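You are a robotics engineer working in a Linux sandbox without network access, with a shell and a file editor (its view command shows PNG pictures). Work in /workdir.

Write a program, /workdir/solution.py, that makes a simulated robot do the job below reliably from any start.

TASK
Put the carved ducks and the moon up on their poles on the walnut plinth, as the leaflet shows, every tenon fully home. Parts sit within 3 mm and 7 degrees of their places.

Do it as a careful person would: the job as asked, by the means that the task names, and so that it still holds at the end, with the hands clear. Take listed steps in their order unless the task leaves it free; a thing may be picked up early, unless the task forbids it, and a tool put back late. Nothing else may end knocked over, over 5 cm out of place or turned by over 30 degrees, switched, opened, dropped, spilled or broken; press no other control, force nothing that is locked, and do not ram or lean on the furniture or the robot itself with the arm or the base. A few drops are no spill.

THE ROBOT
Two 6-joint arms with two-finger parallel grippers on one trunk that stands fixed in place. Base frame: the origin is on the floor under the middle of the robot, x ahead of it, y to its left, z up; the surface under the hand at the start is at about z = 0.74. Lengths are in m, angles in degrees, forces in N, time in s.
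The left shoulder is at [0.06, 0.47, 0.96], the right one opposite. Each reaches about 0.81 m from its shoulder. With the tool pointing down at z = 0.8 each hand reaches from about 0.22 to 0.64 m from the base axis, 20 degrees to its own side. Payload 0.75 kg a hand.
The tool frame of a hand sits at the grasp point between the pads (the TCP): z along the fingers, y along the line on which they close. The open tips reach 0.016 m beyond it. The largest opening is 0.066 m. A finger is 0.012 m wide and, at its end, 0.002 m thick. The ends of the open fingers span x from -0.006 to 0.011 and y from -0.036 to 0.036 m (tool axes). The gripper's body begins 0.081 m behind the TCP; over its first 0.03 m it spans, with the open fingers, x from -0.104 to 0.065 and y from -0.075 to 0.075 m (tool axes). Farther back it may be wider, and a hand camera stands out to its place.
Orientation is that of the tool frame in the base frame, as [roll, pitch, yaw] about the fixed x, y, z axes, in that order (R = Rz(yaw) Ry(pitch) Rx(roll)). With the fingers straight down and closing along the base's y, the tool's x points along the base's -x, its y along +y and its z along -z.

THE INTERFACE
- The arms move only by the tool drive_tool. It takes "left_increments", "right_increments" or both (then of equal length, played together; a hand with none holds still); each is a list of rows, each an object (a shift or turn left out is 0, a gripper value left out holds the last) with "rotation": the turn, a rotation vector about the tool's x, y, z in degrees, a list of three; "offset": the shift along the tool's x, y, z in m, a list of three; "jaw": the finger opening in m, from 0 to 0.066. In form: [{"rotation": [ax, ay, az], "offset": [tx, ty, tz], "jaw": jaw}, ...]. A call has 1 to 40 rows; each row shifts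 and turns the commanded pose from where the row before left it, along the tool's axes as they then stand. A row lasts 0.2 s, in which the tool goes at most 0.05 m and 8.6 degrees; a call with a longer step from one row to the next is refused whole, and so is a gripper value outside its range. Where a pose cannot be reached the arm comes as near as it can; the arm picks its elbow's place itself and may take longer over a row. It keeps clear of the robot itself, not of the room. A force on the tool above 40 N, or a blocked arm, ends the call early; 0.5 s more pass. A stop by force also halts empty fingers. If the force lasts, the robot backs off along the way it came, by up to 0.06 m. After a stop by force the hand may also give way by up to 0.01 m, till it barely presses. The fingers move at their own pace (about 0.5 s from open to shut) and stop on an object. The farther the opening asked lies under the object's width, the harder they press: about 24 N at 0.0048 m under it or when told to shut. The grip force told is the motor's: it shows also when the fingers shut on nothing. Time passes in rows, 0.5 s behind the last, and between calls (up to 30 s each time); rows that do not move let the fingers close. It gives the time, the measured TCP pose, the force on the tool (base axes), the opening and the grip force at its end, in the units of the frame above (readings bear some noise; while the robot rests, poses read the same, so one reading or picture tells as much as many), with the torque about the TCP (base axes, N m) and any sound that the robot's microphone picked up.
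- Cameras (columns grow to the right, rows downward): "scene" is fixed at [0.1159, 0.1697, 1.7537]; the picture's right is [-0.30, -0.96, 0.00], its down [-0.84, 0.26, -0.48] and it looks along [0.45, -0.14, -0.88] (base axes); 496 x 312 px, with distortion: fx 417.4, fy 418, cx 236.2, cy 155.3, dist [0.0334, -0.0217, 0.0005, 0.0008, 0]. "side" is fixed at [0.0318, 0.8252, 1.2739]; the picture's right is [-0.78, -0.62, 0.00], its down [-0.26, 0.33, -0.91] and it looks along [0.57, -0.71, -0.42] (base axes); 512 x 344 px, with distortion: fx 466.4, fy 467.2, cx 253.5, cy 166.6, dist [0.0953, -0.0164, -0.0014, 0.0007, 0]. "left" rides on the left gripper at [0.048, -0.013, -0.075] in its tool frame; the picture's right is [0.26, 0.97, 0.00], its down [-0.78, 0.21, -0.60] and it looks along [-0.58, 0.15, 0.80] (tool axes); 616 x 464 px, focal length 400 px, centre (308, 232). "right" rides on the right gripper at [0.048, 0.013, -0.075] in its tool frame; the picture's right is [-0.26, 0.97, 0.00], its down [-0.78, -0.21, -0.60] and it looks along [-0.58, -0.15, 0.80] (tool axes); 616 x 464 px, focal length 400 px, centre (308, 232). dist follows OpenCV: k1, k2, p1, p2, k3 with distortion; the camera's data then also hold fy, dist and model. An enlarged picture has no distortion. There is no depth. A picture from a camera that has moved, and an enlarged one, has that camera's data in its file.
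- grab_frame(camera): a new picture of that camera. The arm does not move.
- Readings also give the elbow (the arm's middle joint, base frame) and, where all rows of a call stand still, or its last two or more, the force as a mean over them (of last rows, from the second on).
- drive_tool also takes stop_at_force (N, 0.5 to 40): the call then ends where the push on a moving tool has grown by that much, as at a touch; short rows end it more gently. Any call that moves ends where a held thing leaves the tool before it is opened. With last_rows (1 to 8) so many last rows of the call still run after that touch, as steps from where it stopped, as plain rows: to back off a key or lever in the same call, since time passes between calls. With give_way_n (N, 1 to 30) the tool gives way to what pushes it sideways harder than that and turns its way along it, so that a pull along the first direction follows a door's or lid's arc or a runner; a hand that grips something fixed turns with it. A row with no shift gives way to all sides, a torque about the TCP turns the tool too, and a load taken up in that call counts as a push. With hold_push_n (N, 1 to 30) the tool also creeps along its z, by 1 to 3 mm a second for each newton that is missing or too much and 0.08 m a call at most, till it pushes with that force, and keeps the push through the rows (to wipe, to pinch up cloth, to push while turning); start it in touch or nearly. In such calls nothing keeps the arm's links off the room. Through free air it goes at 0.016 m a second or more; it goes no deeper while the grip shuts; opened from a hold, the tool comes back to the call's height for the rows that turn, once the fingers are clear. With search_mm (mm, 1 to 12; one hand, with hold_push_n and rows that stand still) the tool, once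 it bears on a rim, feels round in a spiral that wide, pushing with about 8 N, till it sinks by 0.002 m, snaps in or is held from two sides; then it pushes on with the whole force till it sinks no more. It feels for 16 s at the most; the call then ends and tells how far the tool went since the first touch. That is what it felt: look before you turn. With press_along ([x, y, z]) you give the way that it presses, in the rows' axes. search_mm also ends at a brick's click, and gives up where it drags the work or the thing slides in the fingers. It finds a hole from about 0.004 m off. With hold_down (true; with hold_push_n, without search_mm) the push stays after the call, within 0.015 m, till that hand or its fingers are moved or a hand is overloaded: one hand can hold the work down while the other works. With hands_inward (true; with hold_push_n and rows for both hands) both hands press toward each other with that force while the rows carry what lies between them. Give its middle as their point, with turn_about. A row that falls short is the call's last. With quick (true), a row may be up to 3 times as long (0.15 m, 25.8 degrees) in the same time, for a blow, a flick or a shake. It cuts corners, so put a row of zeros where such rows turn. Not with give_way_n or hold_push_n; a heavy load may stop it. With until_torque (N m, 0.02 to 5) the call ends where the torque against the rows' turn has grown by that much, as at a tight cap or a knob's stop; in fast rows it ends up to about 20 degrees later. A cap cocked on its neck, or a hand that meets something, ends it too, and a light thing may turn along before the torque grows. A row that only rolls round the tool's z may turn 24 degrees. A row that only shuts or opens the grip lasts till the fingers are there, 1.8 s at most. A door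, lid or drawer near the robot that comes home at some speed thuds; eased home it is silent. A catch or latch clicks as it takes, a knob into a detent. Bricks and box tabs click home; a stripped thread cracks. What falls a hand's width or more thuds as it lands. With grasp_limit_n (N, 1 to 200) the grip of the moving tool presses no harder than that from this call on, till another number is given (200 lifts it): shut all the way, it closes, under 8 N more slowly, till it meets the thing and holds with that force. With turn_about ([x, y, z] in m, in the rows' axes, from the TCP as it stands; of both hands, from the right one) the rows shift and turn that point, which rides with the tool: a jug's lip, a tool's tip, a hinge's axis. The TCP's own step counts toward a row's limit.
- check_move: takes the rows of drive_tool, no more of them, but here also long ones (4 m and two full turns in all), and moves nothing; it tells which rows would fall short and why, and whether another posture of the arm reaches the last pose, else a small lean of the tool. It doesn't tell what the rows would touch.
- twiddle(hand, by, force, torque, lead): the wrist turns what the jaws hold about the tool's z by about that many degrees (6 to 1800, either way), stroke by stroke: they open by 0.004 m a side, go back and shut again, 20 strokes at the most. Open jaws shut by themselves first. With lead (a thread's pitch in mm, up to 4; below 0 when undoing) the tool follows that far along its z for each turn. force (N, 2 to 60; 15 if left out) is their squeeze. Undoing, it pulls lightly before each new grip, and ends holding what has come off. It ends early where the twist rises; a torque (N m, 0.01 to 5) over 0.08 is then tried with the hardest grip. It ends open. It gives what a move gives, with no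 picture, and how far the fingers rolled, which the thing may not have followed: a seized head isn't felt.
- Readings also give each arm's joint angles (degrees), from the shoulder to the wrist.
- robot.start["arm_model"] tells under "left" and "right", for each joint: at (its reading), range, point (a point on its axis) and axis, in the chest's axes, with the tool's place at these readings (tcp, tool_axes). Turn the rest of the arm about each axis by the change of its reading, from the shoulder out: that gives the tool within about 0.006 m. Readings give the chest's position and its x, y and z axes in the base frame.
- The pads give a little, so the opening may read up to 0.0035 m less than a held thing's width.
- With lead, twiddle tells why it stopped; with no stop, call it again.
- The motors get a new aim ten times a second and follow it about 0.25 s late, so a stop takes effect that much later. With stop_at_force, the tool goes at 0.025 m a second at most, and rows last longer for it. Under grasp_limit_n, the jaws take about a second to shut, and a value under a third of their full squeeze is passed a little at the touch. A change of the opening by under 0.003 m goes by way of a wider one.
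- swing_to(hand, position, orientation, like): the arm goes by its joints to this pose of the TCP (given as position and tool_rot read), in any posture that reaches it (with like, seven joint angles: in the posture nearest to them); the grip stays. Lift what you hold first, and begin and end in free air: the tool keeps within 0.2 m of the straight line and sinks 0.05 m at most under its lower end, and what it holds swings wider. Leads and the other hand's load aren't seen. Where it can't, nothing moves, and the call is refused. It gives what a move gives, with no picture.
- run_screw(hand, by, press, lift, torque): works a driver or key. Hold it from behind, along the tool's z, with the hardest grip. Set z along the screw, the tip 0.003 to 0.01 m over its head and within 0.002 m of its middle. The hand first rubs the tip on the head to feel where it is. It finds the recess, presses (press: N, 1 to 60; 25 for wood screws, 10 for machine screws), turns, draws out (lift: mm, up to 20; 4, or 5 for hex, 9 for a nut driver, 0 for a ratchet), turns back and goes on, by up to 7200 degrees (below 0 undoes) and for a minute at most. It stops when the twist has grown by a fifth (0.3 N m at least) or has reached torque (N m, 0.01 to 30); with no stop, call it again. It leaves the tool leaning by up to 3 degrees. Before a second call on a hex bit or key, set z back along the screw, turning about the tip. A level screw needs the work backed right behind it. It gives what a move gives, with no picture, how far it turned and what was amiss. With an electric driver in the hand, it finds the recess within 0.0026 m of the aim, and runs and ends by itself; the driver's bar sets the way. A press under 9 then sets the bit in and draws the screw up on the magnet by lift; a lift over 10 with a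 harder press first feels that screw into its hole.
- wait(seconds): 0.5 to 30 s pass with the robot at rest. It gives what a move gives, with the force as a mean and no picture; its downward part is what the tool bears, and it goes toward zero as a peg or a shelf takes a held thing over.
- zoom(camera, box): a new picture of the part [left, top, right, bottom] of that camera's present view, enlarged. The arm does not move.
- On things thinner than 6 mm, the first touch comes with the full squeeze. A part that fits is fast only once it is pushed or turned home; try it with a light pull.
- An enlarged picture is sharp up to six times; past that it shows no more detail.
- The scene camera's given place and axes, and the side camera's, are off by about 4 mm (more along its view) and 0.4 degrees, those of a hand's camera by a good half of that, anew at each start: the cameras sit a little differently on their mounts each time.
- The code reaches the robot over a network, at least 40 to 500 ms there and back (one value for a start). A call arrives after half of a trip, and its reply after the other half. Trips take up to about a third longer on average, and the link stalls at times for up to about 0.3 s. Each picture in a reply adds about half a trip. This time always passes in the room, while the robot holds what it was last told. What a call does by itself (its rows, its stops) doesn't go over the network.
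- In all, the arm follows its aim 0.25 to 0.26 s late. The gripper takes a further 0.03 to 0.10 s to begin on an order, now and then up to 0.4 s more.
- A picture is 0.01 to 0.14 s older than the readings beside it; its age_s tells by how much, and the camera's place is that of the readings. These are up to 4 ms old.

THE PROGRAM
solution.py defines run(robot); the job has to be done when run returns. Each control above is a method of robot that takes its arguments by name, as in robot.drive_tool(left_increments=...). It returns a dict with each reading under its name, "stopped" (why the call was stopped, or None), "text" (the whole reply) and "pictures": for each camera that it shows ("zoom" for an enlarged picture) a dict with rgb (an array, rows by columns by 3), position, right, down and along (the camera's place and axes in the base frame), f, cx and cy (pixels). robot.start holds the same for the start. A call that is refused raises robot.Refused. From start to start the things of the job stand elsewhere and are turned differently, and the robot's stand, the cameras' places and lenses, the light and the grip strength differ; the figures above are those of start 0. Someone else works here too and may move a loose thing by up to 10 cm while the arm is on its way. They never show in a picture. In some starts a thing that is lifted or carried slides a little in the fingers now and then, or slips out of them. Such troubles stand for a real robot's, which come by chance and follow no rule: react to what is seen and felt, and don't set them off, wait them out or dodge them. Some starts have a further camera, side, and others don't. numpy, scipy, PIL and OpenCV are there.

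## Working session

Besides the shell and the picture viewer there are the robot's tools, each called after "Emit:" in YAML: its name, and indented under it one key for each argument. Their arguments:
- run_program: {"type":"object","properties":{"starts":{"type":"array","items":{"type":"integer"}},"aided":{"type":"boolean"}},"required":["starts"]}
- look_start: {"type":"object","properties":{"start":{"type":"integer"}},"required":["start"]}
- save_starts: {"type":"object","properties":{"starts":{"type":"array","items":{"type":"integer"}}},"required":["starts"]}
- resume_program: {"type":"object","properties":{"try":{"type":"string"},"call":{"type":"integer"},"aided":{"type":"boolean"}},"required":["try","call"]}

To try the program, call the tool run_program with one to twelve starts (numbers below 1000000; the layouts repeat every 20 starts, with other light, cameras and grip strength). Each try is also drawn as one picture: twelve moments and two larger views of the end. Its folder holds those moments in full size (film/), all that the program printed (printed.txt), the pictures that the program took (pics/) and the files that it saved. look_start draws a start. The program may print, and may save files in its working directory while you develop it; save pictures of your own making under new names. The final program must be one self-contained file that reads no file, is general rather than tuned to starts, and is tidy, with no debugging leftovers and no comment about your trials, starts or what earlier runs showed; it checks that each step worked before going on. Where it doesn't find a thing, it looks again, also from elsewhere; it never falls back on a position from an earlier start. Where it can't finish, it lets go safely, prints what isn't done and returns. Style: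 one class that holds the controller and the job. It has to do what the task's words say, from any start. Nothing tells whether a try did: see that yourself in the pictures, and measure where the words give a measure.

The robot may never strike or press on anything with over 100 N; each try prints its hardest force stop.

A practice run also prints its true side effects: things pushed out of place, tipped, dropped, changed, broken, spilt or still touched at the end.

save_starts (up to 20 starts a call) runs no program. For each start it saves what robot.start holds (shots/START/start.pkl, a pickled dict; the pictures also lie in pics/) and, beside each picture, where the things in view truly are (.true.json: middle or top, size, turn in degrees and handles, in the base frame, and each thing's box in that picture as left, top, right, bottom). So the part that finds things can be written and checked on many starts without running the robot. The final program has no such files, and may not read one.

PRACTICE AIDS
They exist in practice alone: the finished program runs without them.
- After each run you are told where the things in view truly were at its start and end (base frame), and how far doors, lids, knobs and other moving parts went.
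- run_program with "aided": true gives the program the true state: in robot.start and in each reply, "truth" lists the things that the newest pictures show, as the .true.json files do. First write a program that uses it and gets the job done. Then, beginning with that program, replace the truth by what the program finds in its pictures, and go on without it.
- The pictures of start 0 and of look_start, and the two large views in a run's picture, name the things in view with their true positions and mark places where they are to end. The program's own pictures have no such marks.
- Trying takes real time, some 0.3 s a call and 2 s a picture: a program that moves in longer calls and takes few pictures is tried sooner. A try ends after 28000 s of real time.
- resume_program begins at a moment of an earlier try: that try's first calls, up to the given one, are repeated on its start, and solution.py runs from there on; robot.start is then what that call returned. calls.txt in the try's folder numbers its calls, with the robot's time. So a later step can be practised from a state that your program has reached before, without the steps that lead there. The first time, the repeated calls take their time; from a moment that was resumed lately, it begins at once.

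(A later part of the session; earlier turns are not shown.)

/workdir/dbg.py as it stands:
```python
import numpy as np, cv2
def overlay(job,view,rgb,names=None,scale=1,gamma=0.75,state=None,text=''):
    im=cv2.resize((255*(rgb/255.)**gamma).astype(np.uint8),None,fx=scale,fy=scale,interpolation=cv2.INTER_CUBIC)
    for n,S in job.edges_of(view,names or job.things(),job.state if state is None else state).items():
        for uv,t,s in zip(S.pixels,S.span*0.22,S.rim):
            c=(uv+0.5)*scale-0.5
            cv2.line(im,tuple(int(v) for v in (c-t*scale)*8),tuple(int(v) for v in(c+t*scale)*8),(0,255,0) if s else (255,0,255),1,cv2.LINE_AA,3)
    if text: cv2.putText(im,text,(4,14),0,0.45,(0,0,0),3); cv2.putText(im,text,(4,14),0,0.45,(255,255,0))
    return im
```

Emit:
run_program:
  starts: [80,81,82,83,84,85,86,87,88,89]

```text
start 80: the program ran to its end; ended at 1930 s after 1061 calls; force stops 0; side effects: none; picture: runs/031_start80/film.png
truly, at the start (base frame, m): walnut plinth middle [0.546, 0.125, 0.758], turned -85.0 degrees; shortest pole middle [0.51, 0.345, 0.787], turned -90.0 degrees; cherry duck body middle [0.587, -0.11, 0.767], turned -90.0 degrees; cherry duck head middle [0.523, -0.216, 0.781], turned -90.0 degrees; short pole middle [0.51, 0.475, 0.8], turned -90.0 degrees; black duck body middle [0.459, -0.11, 0.767], turned -90.0 degrees; black duck head middle [0.651, -0.216, 0.781], turned -90.0 degrees; middle pole middle [0.51, 0.41, 0.812], turned -90.0 degrees; pale duck body middle [0.523, -0.11, 0.767], turned -90.0 degrees; pale duck head middle [0.459, -0.216, 0.781], turned -90.0 degrees; long pole middle [0.61, 0.475, 0.825], turned -90.0 degrees; walnut duck body middle [0.651, -0.11, 0.767], turned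 -90.0 degrees; walnut duck head middle [0.587, -0.216, 0.781], turned -90.0 degrees; longest pole middle [0.61, 0.41, 0.837], turned -90.0 degrees; gilded moon middle [0.61, 0.345, 0.789], turned -90.0 degrees; green t-shirt middle [0.608, -0.36, 0.784]
truly, at the end (base frame, m): walnut plinth middle [0.546, 0.125, 0.758], turned -85.0 degrees; shortest pole middle [0.51, 0.194, 0.799], turned 6.0 degrees; cherry duck body middle [0.509, 0.202, 0.84], turned -84.0 degrees; cherry duck head middle [0.513, 0.163, 0.868], turned -85.0 degrees; short pole middle [0.524, 0.05, 0.812], turned 5.0 degrees; black duck body middle [0.524, 0.042, 0.865], turned 94.0 degrees; black duck head middle [0.521, 0.08, 0.893], turned 95.0 degrees; middle pole middle [0.592, 0.014, 0.824], turned -84.0 degrees; pale duck body middle [0.592, 0.005, 0.89], turned 96.0 degrees; pale duck head middle [0.589, 0.045, 0.918], turned 96.0 degrees; long pole middle [0.57, 0.243, 0.837], turned -85.0 degrees; walnut duck body middle [0.569, 0.251, 0.915], turned -85.0 degrees; walnut duck head middle [0.572, 0.212, 0.943], turned -84.0 degrees; longest pole middle [0.581, 0.128, 0.849], turned -84.0 degrees; gilded moon middle [0.581, 0.128, 0.946], turned -85.0 degrees; blue duster middle [0.484, 0.624, 0.755]
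[0] plan {'shortestP': (0, 0.69), 'paleB': (1, 0.19), 'walnutH': (0, 0.66), 'cherryH': (0, 0.83), 'moon': (0, 0.18)}
[0] plan [] move board at cherry head
[766] MOVED belief board [-1.69 33.22  0.  ]
[771] t=1411 FAIL install cherry head Setback('the cherry head is not where it was') see:1036<grasp:1528<take:1544<install:1759
Setback: the cherry head is not where it was.
All parts are home.
survey:60 middleP:93 longestP:97 longP:94 paleB:190 moon:95 walnutB:132 shortP:102 shortestP:92 blackB:150 cherryB:146 paleH:132 cherryH:28 cherryH:29 cherryH:127 walnutH:145 blackH:145 return:47 review:23 real 3640 cpu 567 MB 268

start 81: the program ran to its end; ended at 2764 s after 1590 calls; force stops 0; side effects: none; picture: runs/031_start81/film.png
truly, at the start (base frame, m): walnut plinth middle [0.55, 0.13, 0.758], turned -90.0 degrees; shortest pole middle [0.521, 0.36, 0.787], turned -85.0 degrees; cherry duck body middle [0.587, -0.11, 0.767], turned -90.0 degrees; cherry duck head middle [0.523, -0.216, 0.781], turned -90.0 degrees; short pole middle [0.509, 0.489, 0.8], turned -85.0 degrees; black duck body middle [0.459, -0.11, 0.767], turned -90.0 degrees; black duck head middle [0.651, -0.216, 0.781], turned -90.0 degrees; middle pole middle [0.515, 0.424, 0.812], turned -85.0 degrees; pale duck body middle [0.523, -0.11, 0.767], turned -90.0 degrees; pale duck head middle [0.459, -0.216, 0.781], turned -90.0 degrees; long pole middle [0.609, 0.498, 0.825], turned -85.0 degrees; walnut duck body middle [0.651, -0.11, 0.767], turned -90.0 degrees; walnut duck head middle [0.587, -0.216, 0.781], turned -90.0 degrees; longest pole middle [0.615, 0.433, 0.837], turned -85.0 degrees; gilded moon middle [0.62, 0.369, 0.789], turned -85.0 degrees; blue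 duster middle [0.484, 0.624, 0.755]
truly, at the end (base frame, m): walnut plinth middle [0.55, 0.13, 0.758], turned -90.0 degrees; shortest pole middle [0.521, 0.202, 0.799], turned 0.0 degrees; cherry duck body middle [0.521, 0.21, 0.84], turned -89.0 degrees; cherry duck head middle [0.522, 0.171, 0.868], turned -90.0 degrees; short pole middle [0.521, 0.058, 0.812], turned -1.0 degrees; black duck body middle [0.521, 0.049, 0.865], turned 89.0 degrees; black duck head middle [0.521, 0.088, 0.893], turned 90.0 degrees; middle pole middle [0.585, 0.015, 0.824], turned -180.0 degrees; pale duck body middle [0.585, 0.006, 0.89], turned 90.0 degrees; pale duck head middle [0.585, 0.045, 0.918], turned 90.0 degrees; long pole middle [0.585, 0.245, 0.837], turned 1.0 degrees; walnut duck body middle [0.585, 0.253, 0.915], turned -89.0 degrees; walnut duck head middle [0.616, 0.284, 0.747], turned -135.0 degrees; longest pole middle [0.585, 0.13, 0.849], turned -180.0 degrees; gilded moon middle [0.585, 0.13, 0.946], turned -90.0 degrees; blue duster middle [0.484, 0.624, 0.755]
0.64] pics 20
[1301] t=2264 FAIL install walnut head Setback('the walnut head is not where it was') see:1036<grasp:1528<take:1544<install:1759
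Setback: the walnut head is not where it was.
[1333] found walnut head True table [650.66 294.03 760.66] z [ 0.81 -0.59  0.03] pics 10
[1333] NO GRIP walnut head
[1333] stroke left [ 0.35 -0.61 -0.71] [-77.27  20.71   0.  ]
[1359] found walnut head True table [633.38 273.75 745.1 ] z [ 0.7  -0.71  0.06] pics 10
[1359] raked walnut head [650.66 294.03 760.66] -> [633.38 273.75 745.1 ]
[1359] NO GRIP walnut head
[1359] stroke left [ 0.13 -0.48 -0.87] [-25.   0.   0.]
[1385] found walnut head True table [632.32 274.16 745.01] z [ 0.7  -0.71  0.09] pics 10
[1385] raked walnut head [633.38 273.75 745.1 ] -> [632.32 274.16 745.01]
[1385] NO GRIP walnut head
[1385] stroke left [ 0.18 -0.68 -0.71] [-24.15  -6.47   0.  ]
[1411] found walnut head True table [628.76 275.28 745.22] z [ 0.71 -0.69  0.13] pics 10
[1411] raked walnut head [632.32 274.16 745.01] -> [628.76 275.28 745.22]
[1411] NO GRIP walnut head
[1411] stroke left [ 0.13 -0.48 -0.87] [-21.65  12.5    0.  ]
[1429] found walnut head True table [619.26 279.96 744.42] z [ 0.7  -0.7   0.13] pics 3
[1429] raked walnut head [628.76 275.28 745.22] -> [619.26 279.96 744.42]
[1429] NO GRIP walnut head
[1429] stroke left [ 0.13 -0.48 -0.87] [-12.5   21.65   0.  ]
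[1449] found walnut head True table [612.52 286.24 742.9 ] z [ 0.7  -0.71  0.03] pics 3
[1449] raked walnut head [619.26 279.96 744.42] -> [612.52 286.24 742.9 ]
[1449] NO GRIP walnut head
[1449] t=2528 FAIL install walnut head Setback('the walnut head lies where the fingers cannot get at it') rake_stroke:1608<rake:1615<install:1757
Setback: the walnut head lies where the fingers cannot get at it.
[1474] found walnut head True table [612.59 286.25 742.53] z [ 0.7  -0.71  0.03] pics 3
[1474] NO GRIP walnut head
[1474] t=2556 FAIL install walnut head Setback('the walnut head lies where the fingers cannot get at it') rake_stroke:1608<rake:1615<install:1757
Setback: the walnut head lies where the fingers cannot get at it.
[1474] GIVEN UP walnut head
All parts are home.
survey:52 middleP:92 longestP:89 longP:25 longP:34 longP:40 longP:36 longP:132 paleB:185 moon:128 walnutB:132 shortP:94 shortestP:90 blackB:141 cherryB:107 cherryB:42 cherryB:162 paleH:256 cherryH:58 cherryH:36 cherryH:133 walnutH:97 walnutH:89 walnutH:14 walnutH:36 walnutH:228 walnutH:28 walnutH:0 blackH:136 return:39 review:21 real 5117 cpu 910 MB 252

start 82: the program ran to its end; ended at 2251 s after 1377 calls; force stops 0; side effects: none; picture: runs/031_start82/film.png
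truly, at the start (base frame, m): walnut plinth middle [0.528, 0.126, 0.758], turned -88.0 degrees; shortest pole middle [0.52, 0.344, 0.787], turned -91.0 degrees; cherry duck body middle [0.587, -0.11, 0.767], turned -90.0 degrees; cherry duck head middle [0.523, -0.216, 0.781], turned -90.0 degrees; short pole middle [0.523, 0.474, 0.8], turned -91.0 degrees; black duck body middle [0.459, -0.11, 0.767], turned -90.0 degrees; black duck head middle [0.651, -0.216, 0.781], turned -90.0 degrees; middle pole middle [0.522, 0.409, 0.812], turned -91.0 degrees; pale duck body middle [0.523, -0.11, 0.767], turned -90.0 degrees; pale duck head middle [0.459, -0.216, 0.781], turned -90.0 degrees; long pole middle [0.623, 0.471, 0.825], turned -91.0 degrees; walnut duck body middle [0.651, -0.11, 0.767], turned -90.0 degrees; walnut duck head middle [0.587, -0.216, 0.781], turned -90.0 degrees; longest pole middle [0.622, 0.406, 0.837], turned -91.0 degrees; gilded moon middle [0.62, 0.341, 0.789], turned -91.0 degrees; blue duster middle [0.484, 0.624, 0.755]
truly, at the end (base frame, m): walnut plinth middle [0.528, 0.126, 0.758], turned -88.0 degrees; shortest pole middle [0.497, 0.197, 0.799], turned 2.0 degrees; cherry duck body middle [0.497, 0.205, 0.84], turned -88.0 degrees; cherry duck head middle [0.498, 0.166, 0.868], turned -88.0 degrees; short pole middle [0.502, 0.053, 0.812], turned -178.0 degrees; black duck body middle [0.502, 0.044, 0.865], turned 92.0 degrees; black duck head middle [0.501, 0.083, 0.893], turned 93.0 degrees; middle pole middle [0.567, 0.013, 0.824], turned -178.0 degrees; pale duck body middle [0.567, 0.004, 0.89], turned 92.0 degrees; pale duck head middle [0.566, 0.043, 0.918], turned 92.0 degrees; long pole middle [0.559, 0.242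, 0.837], turned -178.0 degrees; walnut duck body middle [0.559, 0.251, 0.915], turned -88.0 degrees; walnut duck head middle [0.561, 0.212, 0.943], turned -88.0 degrees; longest pole middle [0.563, 0.127, 0.849], turned -87.0 degrees; gilded moon middle [0.563, 0.127, 0.946], turned 92.0 degrees; blue duster middle [0.484, 0.624, 0.755]
[0] plan {'longestP': (0, 0.61), 'cherryB': (1, 0.82), 'blackH': (0, 0.97), 'cherryH': (0, 0.79), 'moon': (0, 0.69)}
[0] plan ['cherryB', 'blackH', 'cherryH', 'moon'] move board at walnut head
[328] STOP dropped on purpose []
[328] t=530 FAIL install moon Setback('the moon slipped out of the fingers') drive:902<follow:915<travel:1125<approach:1517<mount:1724<install:1764
Setback: the moon slipped out of the fingers.
[360] found moon True table [546.47 302.27 761.67] z [0.19 0.85 0.49] pics 10
[759] STOP dropped on purpose []
[759] t=1254 FAIL install cherry body Setback('the cherry body slipped out of the fingers') drive:902<follow:915<travel:1125<approach:1517<mount:1724<install:1764
Setback: the cherry body slipped out of the fingers.
[792] found cherry body True table [376.93 339.11 758.66] z [-0.  0.  1.] pics 10
[1020] STOP dropped on purpose []
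[1020] t=1692 FAIL install cherry head Setback('the cherry head slipped out of the fingers') drive:902<follow:915<travel:1125<approach:1517<install:1761
Setback: the cherry head slipped out of the fingers.
[1052] found cherry head True table [333.19 -36.65 747.12] z [-0.98  0.18  0.01] pics 10
[1130] MOVED belief board [ 12.11 -62.29   0.  ]
[1134] t=1872 FAIL install walnut head Setback('the walnut head is not where it was') see:1036<grasp:1528<take:1544<install:1759
Setback: the walnut head is not where it was.
[1260] STOP dropped on purpose []
[1260] t=2068 FAIL install black head Setback('the black head slipped out of the fingers') drive:902<follow:915<travel:1125<approach:1517<install:1761
Setback: the black head slipped out of the fingers.
[1261] STOP None ["left hand out of reach, approached as far as the arm can: row 30 (row 30: the arm can't take that pose from this posture; short by 0.015 m and 1.0 degrees)"]
[1293] found black head True table [283.09 -21.64 746.84] z [0.47 0.88 0.01] pics 10
All parts are home.
survey:53 middleP:77 longestP:89 longP:84 paleB:173 moon:54 moon:34 moon:104 walnutB:121 shortP:91 shortestP:92 blackB:180 cherryB:103 cherryB:38 cherryB:159 paleH:180 cherryH:61 cherryH:39 cherryH:121 walnutH:20 walnutH:34 walnutH:116 blackH:46 blackH:43 blackH:77 return:40 review:21 real 4387 cpu 738 MB 272

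start 83: the program ran to its end; ended at 3207 s after 1585 calls; force stops 0; side effects: none; picture: runs/031_start83/film.png
truly, at the start (base frame, m): walnut plinth middle [0.528, 0.131, 0.758], turned -93.0 degrees; shortest pole middle [0.513, 0.35, 0.787], turned -96.0 degrees; cherry duck body middle [0.587, -0.11, 0.767], turned -90.0 degrees; cherry duck head middle [0.523, -0.215, 0.781], turned -90.0 degrees; short pole middle [0.528, 0.479, 0.8], turned -96.0 degrees; black duck body middle [0.459, -0.11, 0.767], turned -90.0 degrees; black duck head middle [0.651, -0.215, 0.781], turned -90.0 degrees; middle pole middle [0.521, 0.414, 0.812], turned -96.0 degrees; pale duck body middle [0.523, -0.11, 0.767], turned -90.0 degrees; pale duck head middle [0.459, -0.215, 0.781], turned -90.0 degrees; long pole middle [0.627, 0.468, 0.825], turned -96.0 degrees; walnut duck body middle [0.651, -0.11, 0.767], turned -90.0 degrees; walnut duck head middle [0.587, -0.215, 0.781], turned -90.0 degrees; longest pole middle [0.62, 0.403, 0.837], turned -96.0 degrees; gilded moon middle [0.613, 0.339, 0.789], turned -96.0 degrees; duck board middle [0.555, -0.155, 0.751], turned -90.0 degrees
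truly, at the end (base frame, m): walnut plinth middle [0.528, 0.131, 0.758], turned -93.0 degrees; shortest pole middle [0.503, 0.205, 0.799], turned -3.0 degrees; cherry duck body middle [0.503, 0.213, 0.84], turned -93.0 degrees; cherry duck head middle [0.501, 0.174, 0.868], turned -93.0 degrees; short pole middle [0.495, 0.061, 0.812], turned -3.0 degrees; black duck body middle [0.495, 0.052, 0.865], turned 88.0 degrees; black duck head middle [0.496, 0.091, 0.893], turned 87.0 degrees; middle pole middle [0.557, 0.015, 0.824], turned 177.0 degrees; pale duck body middle [0.557, 0.007, 0.89], turned 87.0 degrees; pale duck head middle [0.192, -0.142, 0.747], turned -154.0 degrees; long pole middle [0.569, 0.244, 0.837], turned 177.0 degrees; walnut duck body middle [0.57, 0.253, 0.915], turned -93.0 degrees; walnut duck head middle [0.568, 0.214, 0.943], turned -93.0 degrees; longest pole middle [0.563, 0.129, 0.849], turned 178.0 degrees; gilded moon middle [0.563, 0.13, 0.946], turned -92.0 degrees; blue duster middle [0.483, 0.624, 0.755]
[0] plan {'longestP': (0, 0.77), 'paleB': (0, 0.88), 'blackH': (0, 0.74), 'paleH': (0, 0.76), 'moon': (0, 0.97)}
[0] plan ['blackH', 'paleH'] move board at black head
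[867] STOP dropped on purpose []
[867] t=1458 FAIL install pale head Setback('the pale head slipped out of the fingers') drive:902<follow:915<travel:1125<approach:1517<install:1761
Setback: the pale head slipped out of the fingers.
[923] found pale head True table [ 427.33 -189.88  839.09] z [ 0.3  -0.7  -0.65] pics 33
[926] t=1647 FAIL install pale head Setback('the pale head is not where it was') see:1036<grasp:1528<take:1544<install:1759
Setback: the pale head is not where it was.
[990] found pale head True table [637.75 258.26 763.9 ] z [ 0.21 -0.92 -0.33] pics 42
[994] t=1865 FAIL install pale head Setback('the pale head is not where it was') see:1036<grasp:1528<take:1544<install:1759
Setback: the pale head is not where it was.
[1092] found pale head True table [752.72 108.8  758.81] z [-0.81 -0.44  0.39] pics 67
[1092] NO GRIP pale head
[1092] t=2206 FAIL install pale head Setback('the pale head lies where the fingers cannot get at it') rake_stroke:1608<rake:1615<install:1757
Setback: the pale head lies where the fingers cannot get at it.
[1092] GIVEN UP pale head
[1282] MOVED belief board [-48.36   9.83   0.  ]
[1286] t=2526 FAIL install black head Setback('the black head is not where it was') see:1036<grasp:1528<take:1544<install:1759
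Setback: the black head is not where it was.
[1336] STOP dropped on purpose []
[1336] t=2606 FAIL install black head Setback('the black head slipped out of the fingers') drive:902<follow:915<travel:1125<approach:1517<install:1761
Setback: the black head slipped out of the fingers.
[1367] found black head True table [ 238.36 -201.83  746.85] z [ 0.08 -1.    0.01] pics 10
[1367] NO GRIP black head
[1367] stroke right [-0.25 -0.43 -0.87] [ 60.   103.92   0.  ]
[1392] found black head True table [ 264.61 -150.2   746.83] z [ 0.06 -1.    0.01] pics 10
[1392] raked black head [ 238.36 -201.83  746.85] -> [ 264.61 -150.2   746.83]
[1583] found pale head True table [ 195.49 -141.75  746.38] z [ 0.44 -0.9   0.03] pics 67
All parts are home.
survey:55 middleP:83 longestP:97 longP:90 paleB:189 moon:92 walnutB:144 shortP:100 shortestP:96 blackB:334 cherryB:129 paleH:47 paleH:178 paleH:11 paleH:203 paleH:16 paleH:340 paleH:0 cherryH:162 walnutH:134 blackH:18 blackH:34 blackH:45 blackH:40 blackH:187 return:42 review:328 real 6325 cpu 1534 MB 275

start 84: the program ran to its end; ended at 2192 s after 1165 calls; force stops 0; side effects: none; picture: runs/031_start84/film.png
truly, at the start (base frame, m): walnut plinth middle [0.543, 0.125, 0.758], turned -84.0 degrees; shortest pole middle [0.517, 0.351, 0.787], turned -85.0 degrees; cherry duck body middle [0.587, -0.11, 0.767], turned -90.0 degrees; cherry duck head middle [0.523, -0.215, 0.781], turned -90.0 degrees; short pole middle [0.505, 0.481, 0.8], turned -85.0 degrees; black duck body middle [0.459, -0.11, 0.767], turned -90.0 degrees; black duck head middle [0.651, -0.215, 0.781], turned -90.0 degrees; middle pole middle [0.511, 0.416, 0.812], turned -85.0 degrees; pale duck body middle [0.523, -0.11, 0.767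], turned -90.0 degrees; pale duck head middle [0.459, -0.215, 0.781], turned -90.0 degrees; long pole middle [0.605, 0.489, 0.825], turned -85.0 degrees; walnut duck body middle [0.651, -0.11, 0.767], turned -90.0 degrees; walnut duck head middle [0.587, -0.215, 0.781], turned -90.0 degrees; longest pole middle [0.611, 0.425, 0.837], turned -85.0 degrees; gilded moon middle [0.617, 0.36, 0.789], turned -85.0 degrees; duck board middle [0.555, -0.155, 0.751], turned -90.0 degrees
truly, at the end (base frame, m): walnut plinth middle [0.543, 0.125, 0.758], turned -84.0 degrees; shortest pole middle [0.507, 0.193, 0.799], turned 96.0 degrees; cherry duck body middle [0.506, 0.202, 0.84], turned -84.0 degrees; cherry duck head middle [0.51, 0.163, 0.868], turned -84.0 degrees; short pole middle [0.522, 0.051, 0.812], turned 6.0 degrees; black duck body middle [0.523, 0.042, 0.865], turned 97.0 degrees; black duck head middle [0.519, 0.081, 0.893], turned 97.0 degrees; middle pole middle [0.59, 0.015, 0.824], turned -83.0 degrees; pale duck body middle [0.591, 0.006, 0.89], turned 96.0 degrees; pale duck head middle [0.587, 0.045, 0.918], turned 96.0 degrees; long pole middle [0.566, 0.243, 0.837], turned -83.0 degrees; walnut duck body middle [0.564, 0.252, 0.915], turned -84.0 degrees; walnut duck head middle [0.569, 0.213, 0.943], turned -84.0 degrees; longest pole middle [0.578, 0.129, 0.849], turned -83.0 degrees; gilded moon middle [0.578, 0.129, 0.946], turned -84.0 degrees; blue duster middle [0.483, 0.624, 0.755]
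[0] plan {'shortestP': (0, 0.65), 'walnutB': (1, 0.9), 'walnutH': (0, 0.47), 'paleH': (1, 0.25)}
[0] plan ['shortestP'] move rack at longest pole
[92] MOVED belief rack [-34.91 -29.95   0.  ]
[96] t=177 FAIL install longest pole Setback('the longest pole is not where it was') see:1036<grasp:1528<take:1544<install:1759
Setback: the longest pole is not where it was.
[555] STOP dropped on purpose []
[555] t=1011 FAIL install shortest pole Setback('the shortest pole slipped out of the fingers') drive:902<follow:915<travel:1125<approach:1517<mount:1724<install:1764
Setback: the shortest pole slipped out of the fingers.
[602] found shortest pole True table [340.41 454.94 749.2 ] z [ 0.99 -0.11  0.01] pics 25
[656] STOP None ["left hand out of reach, approached as far as the arm can: row 31 (row 31: the arm can't take that pose from this posture; short by 0.005 m and 1.0 degrees)"]
All parts are home.
survey:60 middleP:95 longestP:21 longestP:38 longestP:92 longP:93 paleB:190 moon:100 walnutB:148 shortP:112 shortestP:63 shortestP:126 shortestP:79 blackB:167 cherryB:149 paleH:147 cherryH:148 walnutH:146 blackH:153 return:39 review:25 real 4129 cpu 665 MB 265

start 85: the program ran to its end; ended at 2708 s after 1363 calls; force stops 1, the hardest at 40 N; side effects: none; picture: runs/031_start85/film.png
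truly, at the start (base frame, m): walnut plinth middle [0.539, 0.133, 0.758], turned -88.0 degrees; shortest pole middle [0.511, 0.351, 0.787], turned -90.0 degrees; cherry duck body middle [0.587, -0.11, 0.767], turned -90.0 degrees; cherry duck head middle [0.523, -0.216, 0.781], turned -90.0 degrees; short pole middle [0.511, 0.481, 0.8], turned -90.0 degrees; black duck body middle [0.459, -0.11, 0.767], turned -90.0 degrees; black duck head middle [0.651, -0.216, 0.781], turned -90.0 degrees; middle pole middle [0.511, 0.416, 0.812], turned -90.0 degrees; pale duck body middle [0.523, -0.11, 0.767], turned -90.0 degrees; pale duck head middle [0.459, -0.216, 0.781], turned -90.0 degrees; long pole middle [0.611, 0.481, 0.825], turned -90.0 degrees; walnut duck body middle [0.651, -0.11, 0.767], turned -90.0 degrees; walnut duck head middle [0.587, -0.216, 0.781], turned -90.0 degrees; longest pole middle [0.611, 0.416, 0.837], turned -90.0 degrees; gilded moon middle [0.611, 0.351, 0.789], turned -90.0 degrees; green t-shirt middle [0.608, -0.36, 0.784]
truly, at the end (base frame, m): walnut plinth middle [0.539, 0.133, 0.758], turned -88.0 degrees; shortest pole middle [0.508, 0.204, 0.799], turned 2.0 degrees; cherry duck body middle [0.508, 0.212, 0.84], turned -89.0 degrees; cherry duck head middle [0.509, 0.174, 0.868], turned -89.0 degrees; short pole middle [0.513, 0.06, 0.812], turned 2.0 degrees; black duck body middle [0.513, 0.051, 0.865], turned 91.0 degrees; black duck head middle [0.512, 0.09, 0.893], turned 92.0 degrees; middle pole middle [0.578, 0.019, 0.824], turned -178.0 degrees; pale duck body middle [0.578, 0.01, 0.89], turned 93.0 degrees; pale duck head middle [0.577, 0.05, 0.918], turned 92.0 degrees; long pole middle [0.571, 0.249, 0.837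], turned -88.0 degrees; walnut duck body middle [0.57, 0.258, 0.915], turned -89.0 degrees; walnut duck head middle [0.571, 0.219, 0.943], turned -88.0 degrees; longest pole middle [0.574, 0.134, 0.849], turned -87.0 degrees; gilded moon middle [0.574, 0.134, 0.946], turned -88.0 degrees; blue duster middle [0.484, 0.624, 0.755]
[0] plan {'middleP': (0, 0.78), 'blackB': (1, 0.81), 'cherryH': (0, 0.63), 'blackH': (0, 0.69)}
[0] plan ['blackB', 'cherryH', 'blackH'] move rack at longest pole
[90] MOVED belief rack [ 5.03 79.85  0.  ]
[104] STOP stopped in row 5 (left hand): the force on the tool passed its limit at 40 N (the readings are from after the stop); the commanded pose is now the measured one []
[104] t=220 FAIL install longest pole Setback('the left arm was stopped on its way') drive:904<follow:915<settle:939<grasp:1533<take:1544<install:1759
Setback: the left arm was stopped on its way.
[642] STOP dropped on purpose []
[642] t=1308 FAIL install black body Setback('the black body slipped out of the fingers') drive:902<follow:915<travel:1125<approach:1517<mount:1724<install:1764
Setback: the black body slipped out of the fingers.
[674] found black body True table [387.46 197.18 758.38] z [-0.  0.  1.] pics 10
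[952] STOP dropped on purpose []
[952] t=1931 FAIL install cherry head Setback('the cherry head slipped out of the fingers') drive:902<follow:915<travel:1125<approach:1517<install:1761
Setback: the cherry head slipped out of the fingers.
[985] found cherry head True table [ 420.21 -137.99  756.59] z [-0.3  -0.95  0.01] pics 10
[1190] STOP dropped on purpose []
[1190] t=2388 FAIL install black head Setback('the black head slipped out of the fingers') drive:902<follow:915<travel:1125<approach:1517<install:1761
Setback: the black head slipped out of the fingers.
[1223] found black head True table [389.51 -86.53 756.91] z [-0.29 -0.96  0.01] pics 10
[1242] t=2474 FAIL install black head Setback('the black head is not where it was') see:1036<take:1553<install:1759
Setback: the black head is not where it was.
[1276] found black head True table [365.48 231.88 747.88] z [-0.08 -1.    0.01] pics 3
All parts are home.
survey:65 middleP:107 longestP:48 longestP:52 longestP:94 longP:108 paleB:223 moon:109 walnutB:155 shortP:111 shortestP:108 blackB:129 blackB:46 blackB:90 cherryB:257 paleH:158 cherryH:70 cherryH:49 cherryH:142 walnutH:205 blackH:61 blackH:51 blackH:35 blackH:54 blackH:102 return:49 review:26 real 4714 cpu 693 MB 262

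start 86: the program ran to its end; ended at 2279 s after 1306 calls; force stops 0; side effects: none; picture: runs/031_start86/film.png
truly, at the start (base frame, m): walnut plinth middle [0.55, 0.13, 0.758], turned -90.0 degrees; shortest pole middle [0.52, 0.363, 0.787], turned -90.0 degrees; cherry duck body middle [0.587, -0.11, 0.767], turned -90.0 degrees; cherry duck head middle [0.523, -0.216, 0.781], turned -90.0 degrees; short pole middle [0.521, 0.493, 0.8], turned -90.0 degrees; black duck body middle [0.459, -0.11, 0.767], turned -90.0 degrees; black duck head middle [0.651, -0.216, 0.781], turned -90.0 degrees; middle pole middle [0.521, 0.428, 0.812], turned -90.0 degrees; pale duck body middle [0.523, -0.11, 0.767], turned -90.0 degrees; pale duck head middle [0.459, -0.216, 0.781], turned -90.0 degrees; long pole middle [0.621, 0.492, 0.825], turned -90.0 degrees; walnut duck body middle [0.651, -0.11, 0.767], turned -90.0 degrees; walnut duck head middle [0.587, -0.216, 0.781], turned -90.0 degrees; longest pole middle [0.621, 0.427, 0.837], turned -90.0 degrees; gilded moon middle [0.62, 0.362, 0.789], turned -90.0 degrees; green t-shirt middle [0.608, -0.36, 0.784]
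truly, at the end (base frame, m): walnut plinth middle [0.55, 0.13, 0.758], turned -90.0 degrees; shortest pole middle [0.521, 0.202, 0.799], turned 0.0 degrees; cherry duck body middle [0.522, 0.211, 0.84], turned -90.0 degrees; cherry duck head middle [0.521, 0.172, 0.868], turned -90.0 degrees; short pole middle [0.521, 0.058, 0.812], turned -2.0 degrees; black duck body middle [0.521, 0.05, 0.865], turned 88.0 degrees; black duck head middle [0.522, 0.089, 0.893], turned 90.0 degrees; middle pole middle [0.585, 0.015, 0.824], turned 180.0 degrees; pale duck body middle [0.585, 0.006, 0.89], turned 90.0 degrees; pale duck head middle [0.586, 0.046, 0.918], turned 90.0 degrees; long pole middle [0.585, 0.245, 0.837], turned -90.0 degrees; walnut duck body middle [0.585, 0.253, 0.915], turned -90.0 degrees; walnut duck head middle [0.586, 0.215, 0.943], turned -90.0 degrees; longest pole middle [0.585, 0.13, 0.849], turned -179.0 degrees; gilded moon middle [0.585, 0.13, 0.946], turned -90.0 degrees; blue duster middle [0.484, 0.624, 0.755]
[0] plan {'longestP': (0, 0.15), 'cherryB': (0, 0.49), 'cherryH': (1, 0.19), 'paleH': (0, 0.6)}
[0] plan ['longestP', 'cherryH'] move rack at middle pole
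[35] MOVED belief rack [-54.71 -15.45   0.  ]
[39] t=70 FAIL install middle pole Setback('the middle pole is not where it was') see:1036<grasp:1528<take:1544<install:1759
Setback: the middle pole is not where it was.
[144] STOP dropped on purpose []
[144] t=245 FAIL install longest pole Setback('the longest pole slipped out of the fingers') drive:902<follow:915<travel:1125<approach:1517<mount:1724<install:1764
Setback: the longest pole slipped out of the fingers.
[181] found longest pole True table [501.1  430.01 771.1 ] z [ 0.95 -0.01  0.31] pics 13
[984] STOP dropped on purpose []
[984] t=1719 FAIL install cherry head Setback('the cherry head slipped out of the fingers') drive:902<follow:915<travel:1125<approach:1517<mount:1724<install:1764
Setback: the cherry head slipped out of the fingers.
[1016] found cherry head True table [400.51  38.21 746.31] z [-0.88 -0.48  0.  ] pics 10
All parts are home.
survey:56 middleP:14 middleP:38 middleP:85 longestP:52 longestP:62 longestP:88 longP:96 paleB:194 moon:145 walnutB:142 shortP:105 shortestP:89 blackB:156 cherryB:157 paleH:134 cherryH:106 cherryH:40 cherryH:139 walnutH:154 blackH:156 return:46 review:23 real 4264 cpu 669 MB 260

start 87: the program ran to its end; ended at 2611 s after 1479 calls; force stops 0; side effects: none; picture: runs/031_start87/film.png
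truly, at the start (base frame, m): walnut plinth middle [0.55, 0.131, 0.758], turned -99.0 degrees; shortest pole middle [0.508, 0.355, 0.787], turned -91.0 degrees; cherry duck body middle [0.587, -0.11, 0.767], turned -90.0 degrees; cherry duck head middle [0.523, -0.215, 0.781], turned -90.0 degrees; short pole middle [0.511, 0.485, 0.8], turned -91.0 degrees; black duck body middle [0.459, -0.11, 0.767], turned -90.0 degrees; black duck head middle [0.651, -0.215, 0.781], turned -90.0 degrees; middle pole middle [0.509, 0.42, 0.812], turned -91.0 degrees; pale duck body middle [0.523, -0.11, 0.767], turned -90.0 degrees; pale duck head middle [0.459, -0.215, 0.781], turned -90.0 degrees; long pole middle [0.611, 0.483, 0.825], turned -91.0 degrees; walnut duck body middle [0.651, -0.11, 0.767], turned -90.0 degrees; walnut duck head middle [0.587, -0.215, 0.781], turned -90.0 degrees; longest pole middle [0.609, 0.418, 0.837], turned -91.0 degrees; gilded moon middle [0.608, 0.353, 0.789], turned -91.0 degrees; duck board middle [0.555, -0.155, 0.751], turned -90.0 degrees
truly, at the end (base frame, m): walnut plinth middle [0.55, 0.131, 0.758], turned -99.0 degrees; shortest pole middle [0.533, 0.207, 0.799], turned -9.0 degrees; cherry duck body middle [0.534, 0.215, 0.84], turned -99.0 degrees; cherry duck head middle [0.528, 0.177, 0.868], turned -99.0 degrees; short pole middle [0.51, 0.065, 0.812], turned 171.0 degrees; black duck body middle [0.508, 0.057, 0.865], turned 81.0 degrees; black duck head middle [0.514, 0.095, 0.893], turned 81.0 degrees; middle pole middle [0.566, 0.012, 0.824], turned 171.0 degrees; pale duck body middle [0.565, 0.004, 0.89], turned 81.0 degrees; pale duck head middle [0.572, 0.043, 0.918], turned 81.0 degrees; long pole middle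 [0.603, 0.239, 0.837], turned -8.0 degrees; walnut duck body middle [0.604, 0.248, 0.915], turned -99.0 degrees; walnut duck head middle [0.599, 0.21, 0.943], turned -99.0 degrees; longest pole middle [0.584, 0.126, 0.849], turned 171.0 degrees; gilded moon middle [0.585, 0.126, 0.946], turned -99.0 degrees; blue duster middle [0.484, 0.625, 0.754]
w:915<travel:1125<approach:1517<install:1761
Setback: the cherry head slipped out of the fingers.
[983] found cherry head True table [245.54  36.95 749.73] z [1.   0.01 0.01] pics 10
[983] NO GRIP cherry head
[983] stroke left [-0.13  0.22 -0.97] [103.92  60.     0.  ]
[1008] found cherry head True table [244.47  38.13 749.77] z [1.   0.04 0.01] pics 10
[1008] raked cherry head [245.54  36.95 749.73] -> [244.47  38.13 749.77]
[1008] NO GRIP cherry head
[1008] stroke left [ 0.  0. -1.] [84.85 84.85  0.  ]
[1032] found cherry head True table [247.22  36.05 749.76] z [0.99 0.11 0.01] pics 10
[1032] raked cherry head [244.47  38.13 749.77] -> [247.22  36.05 749.76]
[1032] NO GRIP cherry head
[1032] stroke left [-0.07  0.25 -0.97] [84.85 84.85  0.  ]
[1057] found cherry head True table [247.5   35.58 749.94] z [0.99 0.13 0.01] pics 10
[1057] raked cherry head [247.22  36.05 749.76] -> [247.5   35.58 749.94]
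[1057] NO GRIP cherry head
[1057] stroke left [-0.  0. -1.] [103.92  60.     0.  ]
[1081] found cherry head True table [246.8   33.16 749.9 ] z [0.98 0.18 0.01] pics 10
[1081] raked cherry head [247.5   35.58 749.94] -> [246.8   33.16 749.9 ]
[1081] NO GRIP cherry head
[1081] stroke left [-0.  0. -1.] [84.85 84.85  0.  ]
[1107] found cherry head True table [246.46  32.87 749.98] z [0.98 0.21 0.01] pics 10
[1107] raked cherry head [246.8   33.16 749.9 ] -> [246.46  32.87 749.98]
[1107] NO GRIP cherry head
[1107] stroke left [-0.  0. -1.] [84.85 84.85  0.  ]
[1132] found cherry head True table [257.28  42.53 749.92] z [0.95 0.32 0.01] pics 10
[1132] raked cherry head [246.46  32.87 749.98] -> [257.28  42.53 749.92]
[1203] t=2148 FAIL install cherry head Setback('the cherry head never came to a grip that suits its seat') install:1765
Setback: the cherry head never came to a grip that suits its seat.
[1357] STOP dropped on purpose []
[1357] t=2403 FAIL install black head Setback('the black head slipped out of the fingers') drive:902<follow:915<travel:1125<approach:1517<install:1761
Setback: the black head slipped out of the fingers.
[1389] found black head True table [339.71 -12.5  749.49] z [0.99 0.11 0.01] pics 10
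All parts are home.
survey:55 middleP:91 longestP:97 longP:60 longP:56 longP:99 paleB:174 moon:121 walnutB:21 walnutB:34 walnutB:37 walnutB:43 walnutB:79 shortP:93 shortestP:88 blackB:211 cherryB:139 paleH:95 cherryH:61 cherryH:43 cherryH:450 cherryH:26 cherryH:45 walnutH:133 blackH:51 blackH:46 blackH:88 return:47 review:25 real 4902 cpu 875 MB 264

start 88: the program ran to its end; ended at 2104 s after 1270 calls; force stops 0; side effects: none; picture: runs/031_start88/film.png
truly, at the start (base frame, m): walnut plinth middle [0.55, 0.13, 0.758], turned -90.0 degrees; shortest pole middle [0.527, 0.363, 0.787], turned -79.0 degrees; cherry duck body middle [0.587, -0.11, 0.767], turned -90.0 degrees; cherry duck head middle [0.523, -0.216, 0.781], turned -90.0 degrees; short pole middle [0.503, 0.491, 0.8], turned -79.0 degrees; black duck body middle [0.459, -0.11, 0.767], turned -90.0 degrees; black duck head middle [0.651, -0.216, 0.781], turned -90.0 degrees; middle pole middle [0.515, 0.427, 0.812], turned -79.0 degrees; pale duck body middle [0.523, -0.11, 0.767], turned -90.0 degrees; pale duck head middle [0.459, -0.216, 0.781], turned -90.0 degrees; long pole middle [0.601, 0.509, 0.825], turned -79.0 degrees; walnut duck body middle [0.651, -0.11, 0.767], turned -90.0 degrees; walnut duck head middle [0.587, -0.216, 0.781], turned -90.0 degrees; longest pole middle [0.613, 0.445, 0.837], turned -79.0 degrees; gilded moon middle [0.625, 0.381, 0.789], turned -79.0 degrees; duck board middle [0.555, -0.155, 0.751], turned -90.0 degrees
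truly, at the end (base frame, m): walnut plinth middle [0.55, 0.13, 0.758], turned -90.0 degrees; shortest pole middle [0.521, 0.202, 0.799], turned 0.0 degrees; cherry duck body middle [0.521, 0.211, 0.84], turned -90.0 degrees; cherry duck head middle [0.521, 0.172, 0.868], turned -90.0 degrees; short pole middle [0.521, 0.058, 0.812], turned 0.0 degrees; black duck body middle [0.521, 0.05, 0.865], turned 90.0 degrees; black duck head middle [0.521, 0.089, 0.893], turned 91.0 degrees; middle pole middle [0.585, 0.015, 0.824], turned -179.0 degrees; pale duck body middle [0.585, 0.007, 0.89], turned 91.0 degrees; pale duck head middle [0.584, 0.046, 0.918], turned 90.0 degrees; long pole middle [0.585, 0.245, 0.837], turned -90.0 degrees; walnut duck body middle [0.586, 0.253, 0.915], turned -90.0 degrees; walnut duck head middle [0.586, 0.214, 0.943], turned -90.0 degrees; longest pole middle [0.585, 0.13, 0.849], turned -90.0 degrees; gilded moon middle [0.585, 0.13, 0.946], turned -90.0 degrees; blue duster middle [0.484, 0.624, 0.755]
[0] plan {'middleP': (0, 0.55), 'blackB': (1, 0.56), 'walnutH': (0, 0.16), 'paleH': (0, 0.96), 'moon': (0, 0.27)}
[0] plan ['middleP', 'walnutH', 'paleH', 'moon'] move rack at short pole
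[57] STOP dropped on purpose []
[57] t=101 FAIL install middle pole Setback('the middle pole slipped out of the fingers') drive:902<follow:915<travel:1125<approach:1517<mount:1724<install:1764
Setback: the middle pole slipped out of the fingers.
[89] found middle pole True table [588.09 176.35 786.68] z [-0.99 -0.11 -0.  ] pics 10
[369] STOP dropped on purpose []
[369] t=608 FAIL install moon Setback('the moon slipped out of the fingers') drive:902<follow:915<travel:1125<approach:1517<mount:1724<install:1764
Setback: the moon slipped out of the fingers.
[416] found moon True table [587.18 414.41 768.7 ] z [0.91 0.11 0.4 ] pics 25
[541] MOVED belief rack [ 13.79 -48.37   0.  ]
[545] t=941 FAIL install short pole Setback('the short pole is not where it was') see:1036<grasp:1528<take:1544<install:1759
Setback: the short pole is not where it was.
[870] STOP dropped on purpose []
[870] t=1459 FAIL install pale head Setback('the pale head slipped out of the fingers') drive:902<follow:915<travel:1125<approach:1517<install:1761
Setback: the pale head slipped out of the fingers.
[902] found pale head True table [338.32  32.83 746.8 ] z [ 1.    0.05 -0.  ] pics 10
[1054] STOP dropped on purpose []
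[1054] t=1767 FAIL install walnut head Setback('the walnut head slipped out of the fingers') drive:902<follow:915<travel:1125<approach:1517<install:1761
Setback: the walnut head slipped out of the fingers.
[1086] found walnut head True table [ 485.8  -241.74  762.41] z [-0.18 -0.98  0.07] pics 10
All parts are home.
survey:53 middleP:48 middleP:38 middleP:74 longestP:91 longP:84 paleB:169 moon:50 moon:97 moon:92 walnutB:124 shortP:20 shortP:28 shortP:75 shortestP:86 blackB:167 cherryB:117 paleH:45 paleH:37 paleH:80 cherryH:147 walnutH:45 walnutH:40 walnutH:110 blackH:125 return:39 review:20 real 4266 cpu 750 MB 270

start 89: the program ran to its end; ended at 2669 s after 1445 calls; force stops 1, the hardest at 41 N; side effects: none; picture: runs/031_start89/film.png
truly, at the start (base frame, m): walnut plinth middle [0.537, 0.127, 0.758], turned -99.0 degrees; shortest pole middle [0.522, 0.343, 0.787], turned -94.0 degrees; cherry duck body middle [0.587, -0.11, 0.767], turned -90.0 degrees; cherry duck head middle [0.523, -0.216, 0.781], turned -90.0 degrees; short pole middle [0.531, 0.473, 0.8], turned -94.0 degrees; black duck body middle [0.459, -0.11, 0.767], turned -90.0 degrees; black duck head middle [0.651, -0.216, 0.781], turned -90.0 degrees; middle pole middle [0.527, 0.408, 0.812], turned -94.0 degrees; pale duck body middle [0.523, -0.11, 0.767], turned -90.0 degrees; pale duck head middle [0.459, -0.216, 0.781], turned -90.0 degrees; long pole middle [0.631, 0.465, 0.825], turned -94.0 degrees; walnut duck body middle [0.651, -0.11, 0.767], turned -90.0 degrees; walnut duck head middle [0.587, -0.216, 0.781], turned -90.0 degrees; longest pole middle [0.626, 0.4, 0.837], turned -94.0 degrees; gilded moon middle [0.622, 0.336, 0.789], turned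 -94.0 degrees; green t-shirt middle [0.608, -0.36, 0.784]
truly, at the end (base frame, m): walnut plinth middle [0.537, 0.127, 0.758], turned -99.0 degrees; shortest pole middle [0.519, 0.202, 0.799], turned -99.0 degrees; cherry duck body middle [0.521, 0.211, 0.84], turned -99.0 degrees; cherry duck head middle [0.515, 0.173, 0.868], turned -99.0 degrees; short pole middle [0.497, 0.06, 0.812], turned -99.0 degrees; black duck body middle [0.495, 0.052, 0.865], turned 80.0 degrees; black duck head middle [0.688, 0.166, 0.747], turned -46.0 degrees; middle pole middle [0.553, 0.008, 0.824], turned 169.0 degrees; pale duck body middle [0.552, -0.001, 0.89], turned 81.0 degrees; pale duck head middle [0.558, 0.038, 0.918], turned 81.0 degrees; long pole middle [0.589, 0.235, 0.837], turned 171.0 degrees; walnut duck body middle [0.346, 0.031, 0.758], turned 154.0 degrees; walnut duck head middle [0.575, -0.215, 0.781], turned -90.0 degrees; longest pole middle [0.571, 0.121, 0.849], turned -99.0 degrees; gilded moon middle [0.571, 0.121, 0.946], turned -98.0 degrees; blue duster middle [0.484, 0.624, 0.755]
:1544<install:1759<install:1749
Setback: the long pole is not where it was.
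[755] found long pole True table [517.52 410.87 774.2 ] z [0.1  0.99 0.  ] pics 10
[760] found walnut body True table [351.52  26.67 759.89] z [0. 0. 1.] pics 3
[764] t=1464 FAIL install long pole Setback('the long pole is not where it was') see:1036<grasp:1528<take:1544<install:1759
[764] t=1464 FAIL install walnut body Setback('the long pole is not where it was') see:1036<grasp:1528<take:1544<install:1759<install:1749
Setback: the long pole is not where it was.
[764] GIVEN UP walnut body
[1163] MOVED belief board [-7.26 32.06  0.  ]
[1288] STOP dropped on purpose []
[1288] t=2436 FAIL install black head Setback('the black head slipped out of the fingers') drive:902<follow:915<travel:1125<approach:1517<mount:1724<install:1764
Setback: the black head slipped out of the fingers.
[1321] found black head True table [697.56 151.72 746.63] z [-0.74 -0.67  0.01] pics 10
[1321] NO GRIP black head
[1321] t=2478 FAIL install black head Setback('the black head lies where the fingers cannot get at it') rake_stroke:1608<rake:1615<install:1757
Setback: the black head lies where the fingers cannot get at it.
[1346] found black head True table [696.6  151.76 749.2 ] z [-0.74 -0.67  0.02] pics 3
[1346] NO GRIP black head
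[1346] t=2509 FAIL install black head Setback('the black head lies where the fingers cannot get at it') rake_stroke:1608<rake:1615<install:1757
Setback: the black head lies where the fingers cannot get at it.
[1371] found black head True table [696.49 151.72 749.38] z [-0.74 -0.67  0.02] pics 3
[1371] NO GRIP black head
[1371] t=2538 FAIL install black head Setback('the black head lies where the fingers cannot get at it') rake_stroke:1608<rake:1615<install:1757
Setback: the black head lies where the fingers cannot get at it.
[1371] GIVEN UP black head
[1407] t=2611 FAIL install long pole Setback('the long pole is not where it was') see:1036<grasp:1528<take:1544<install:1759
Setback: the long pole is not where it was.
All parts are home.
survey:62 middleP:140 longestP:102 longP:60 longP:23 longP:47 longP:94 paleB:217 moon:56 moon:44 moon:45 moon:35 moon:119 walnutB:212 walnutB:59 longP:11 walnutB:31 walnutB:34 longP:21 walnutB:21 walnutB:51 longP:13 walnutB:13 shortP:96 shortestP:92 blackB:282 cherryB:150 paleH:97 cherryH:143 blackH:105 blackH:42 blackH:0 blackH:30 blackH:0 blackH:30 blackH:0 return:33 review:21 longP:13 longP:34 longP:0 return:0 review:21 real 4846 cpu 775 MB 276
```

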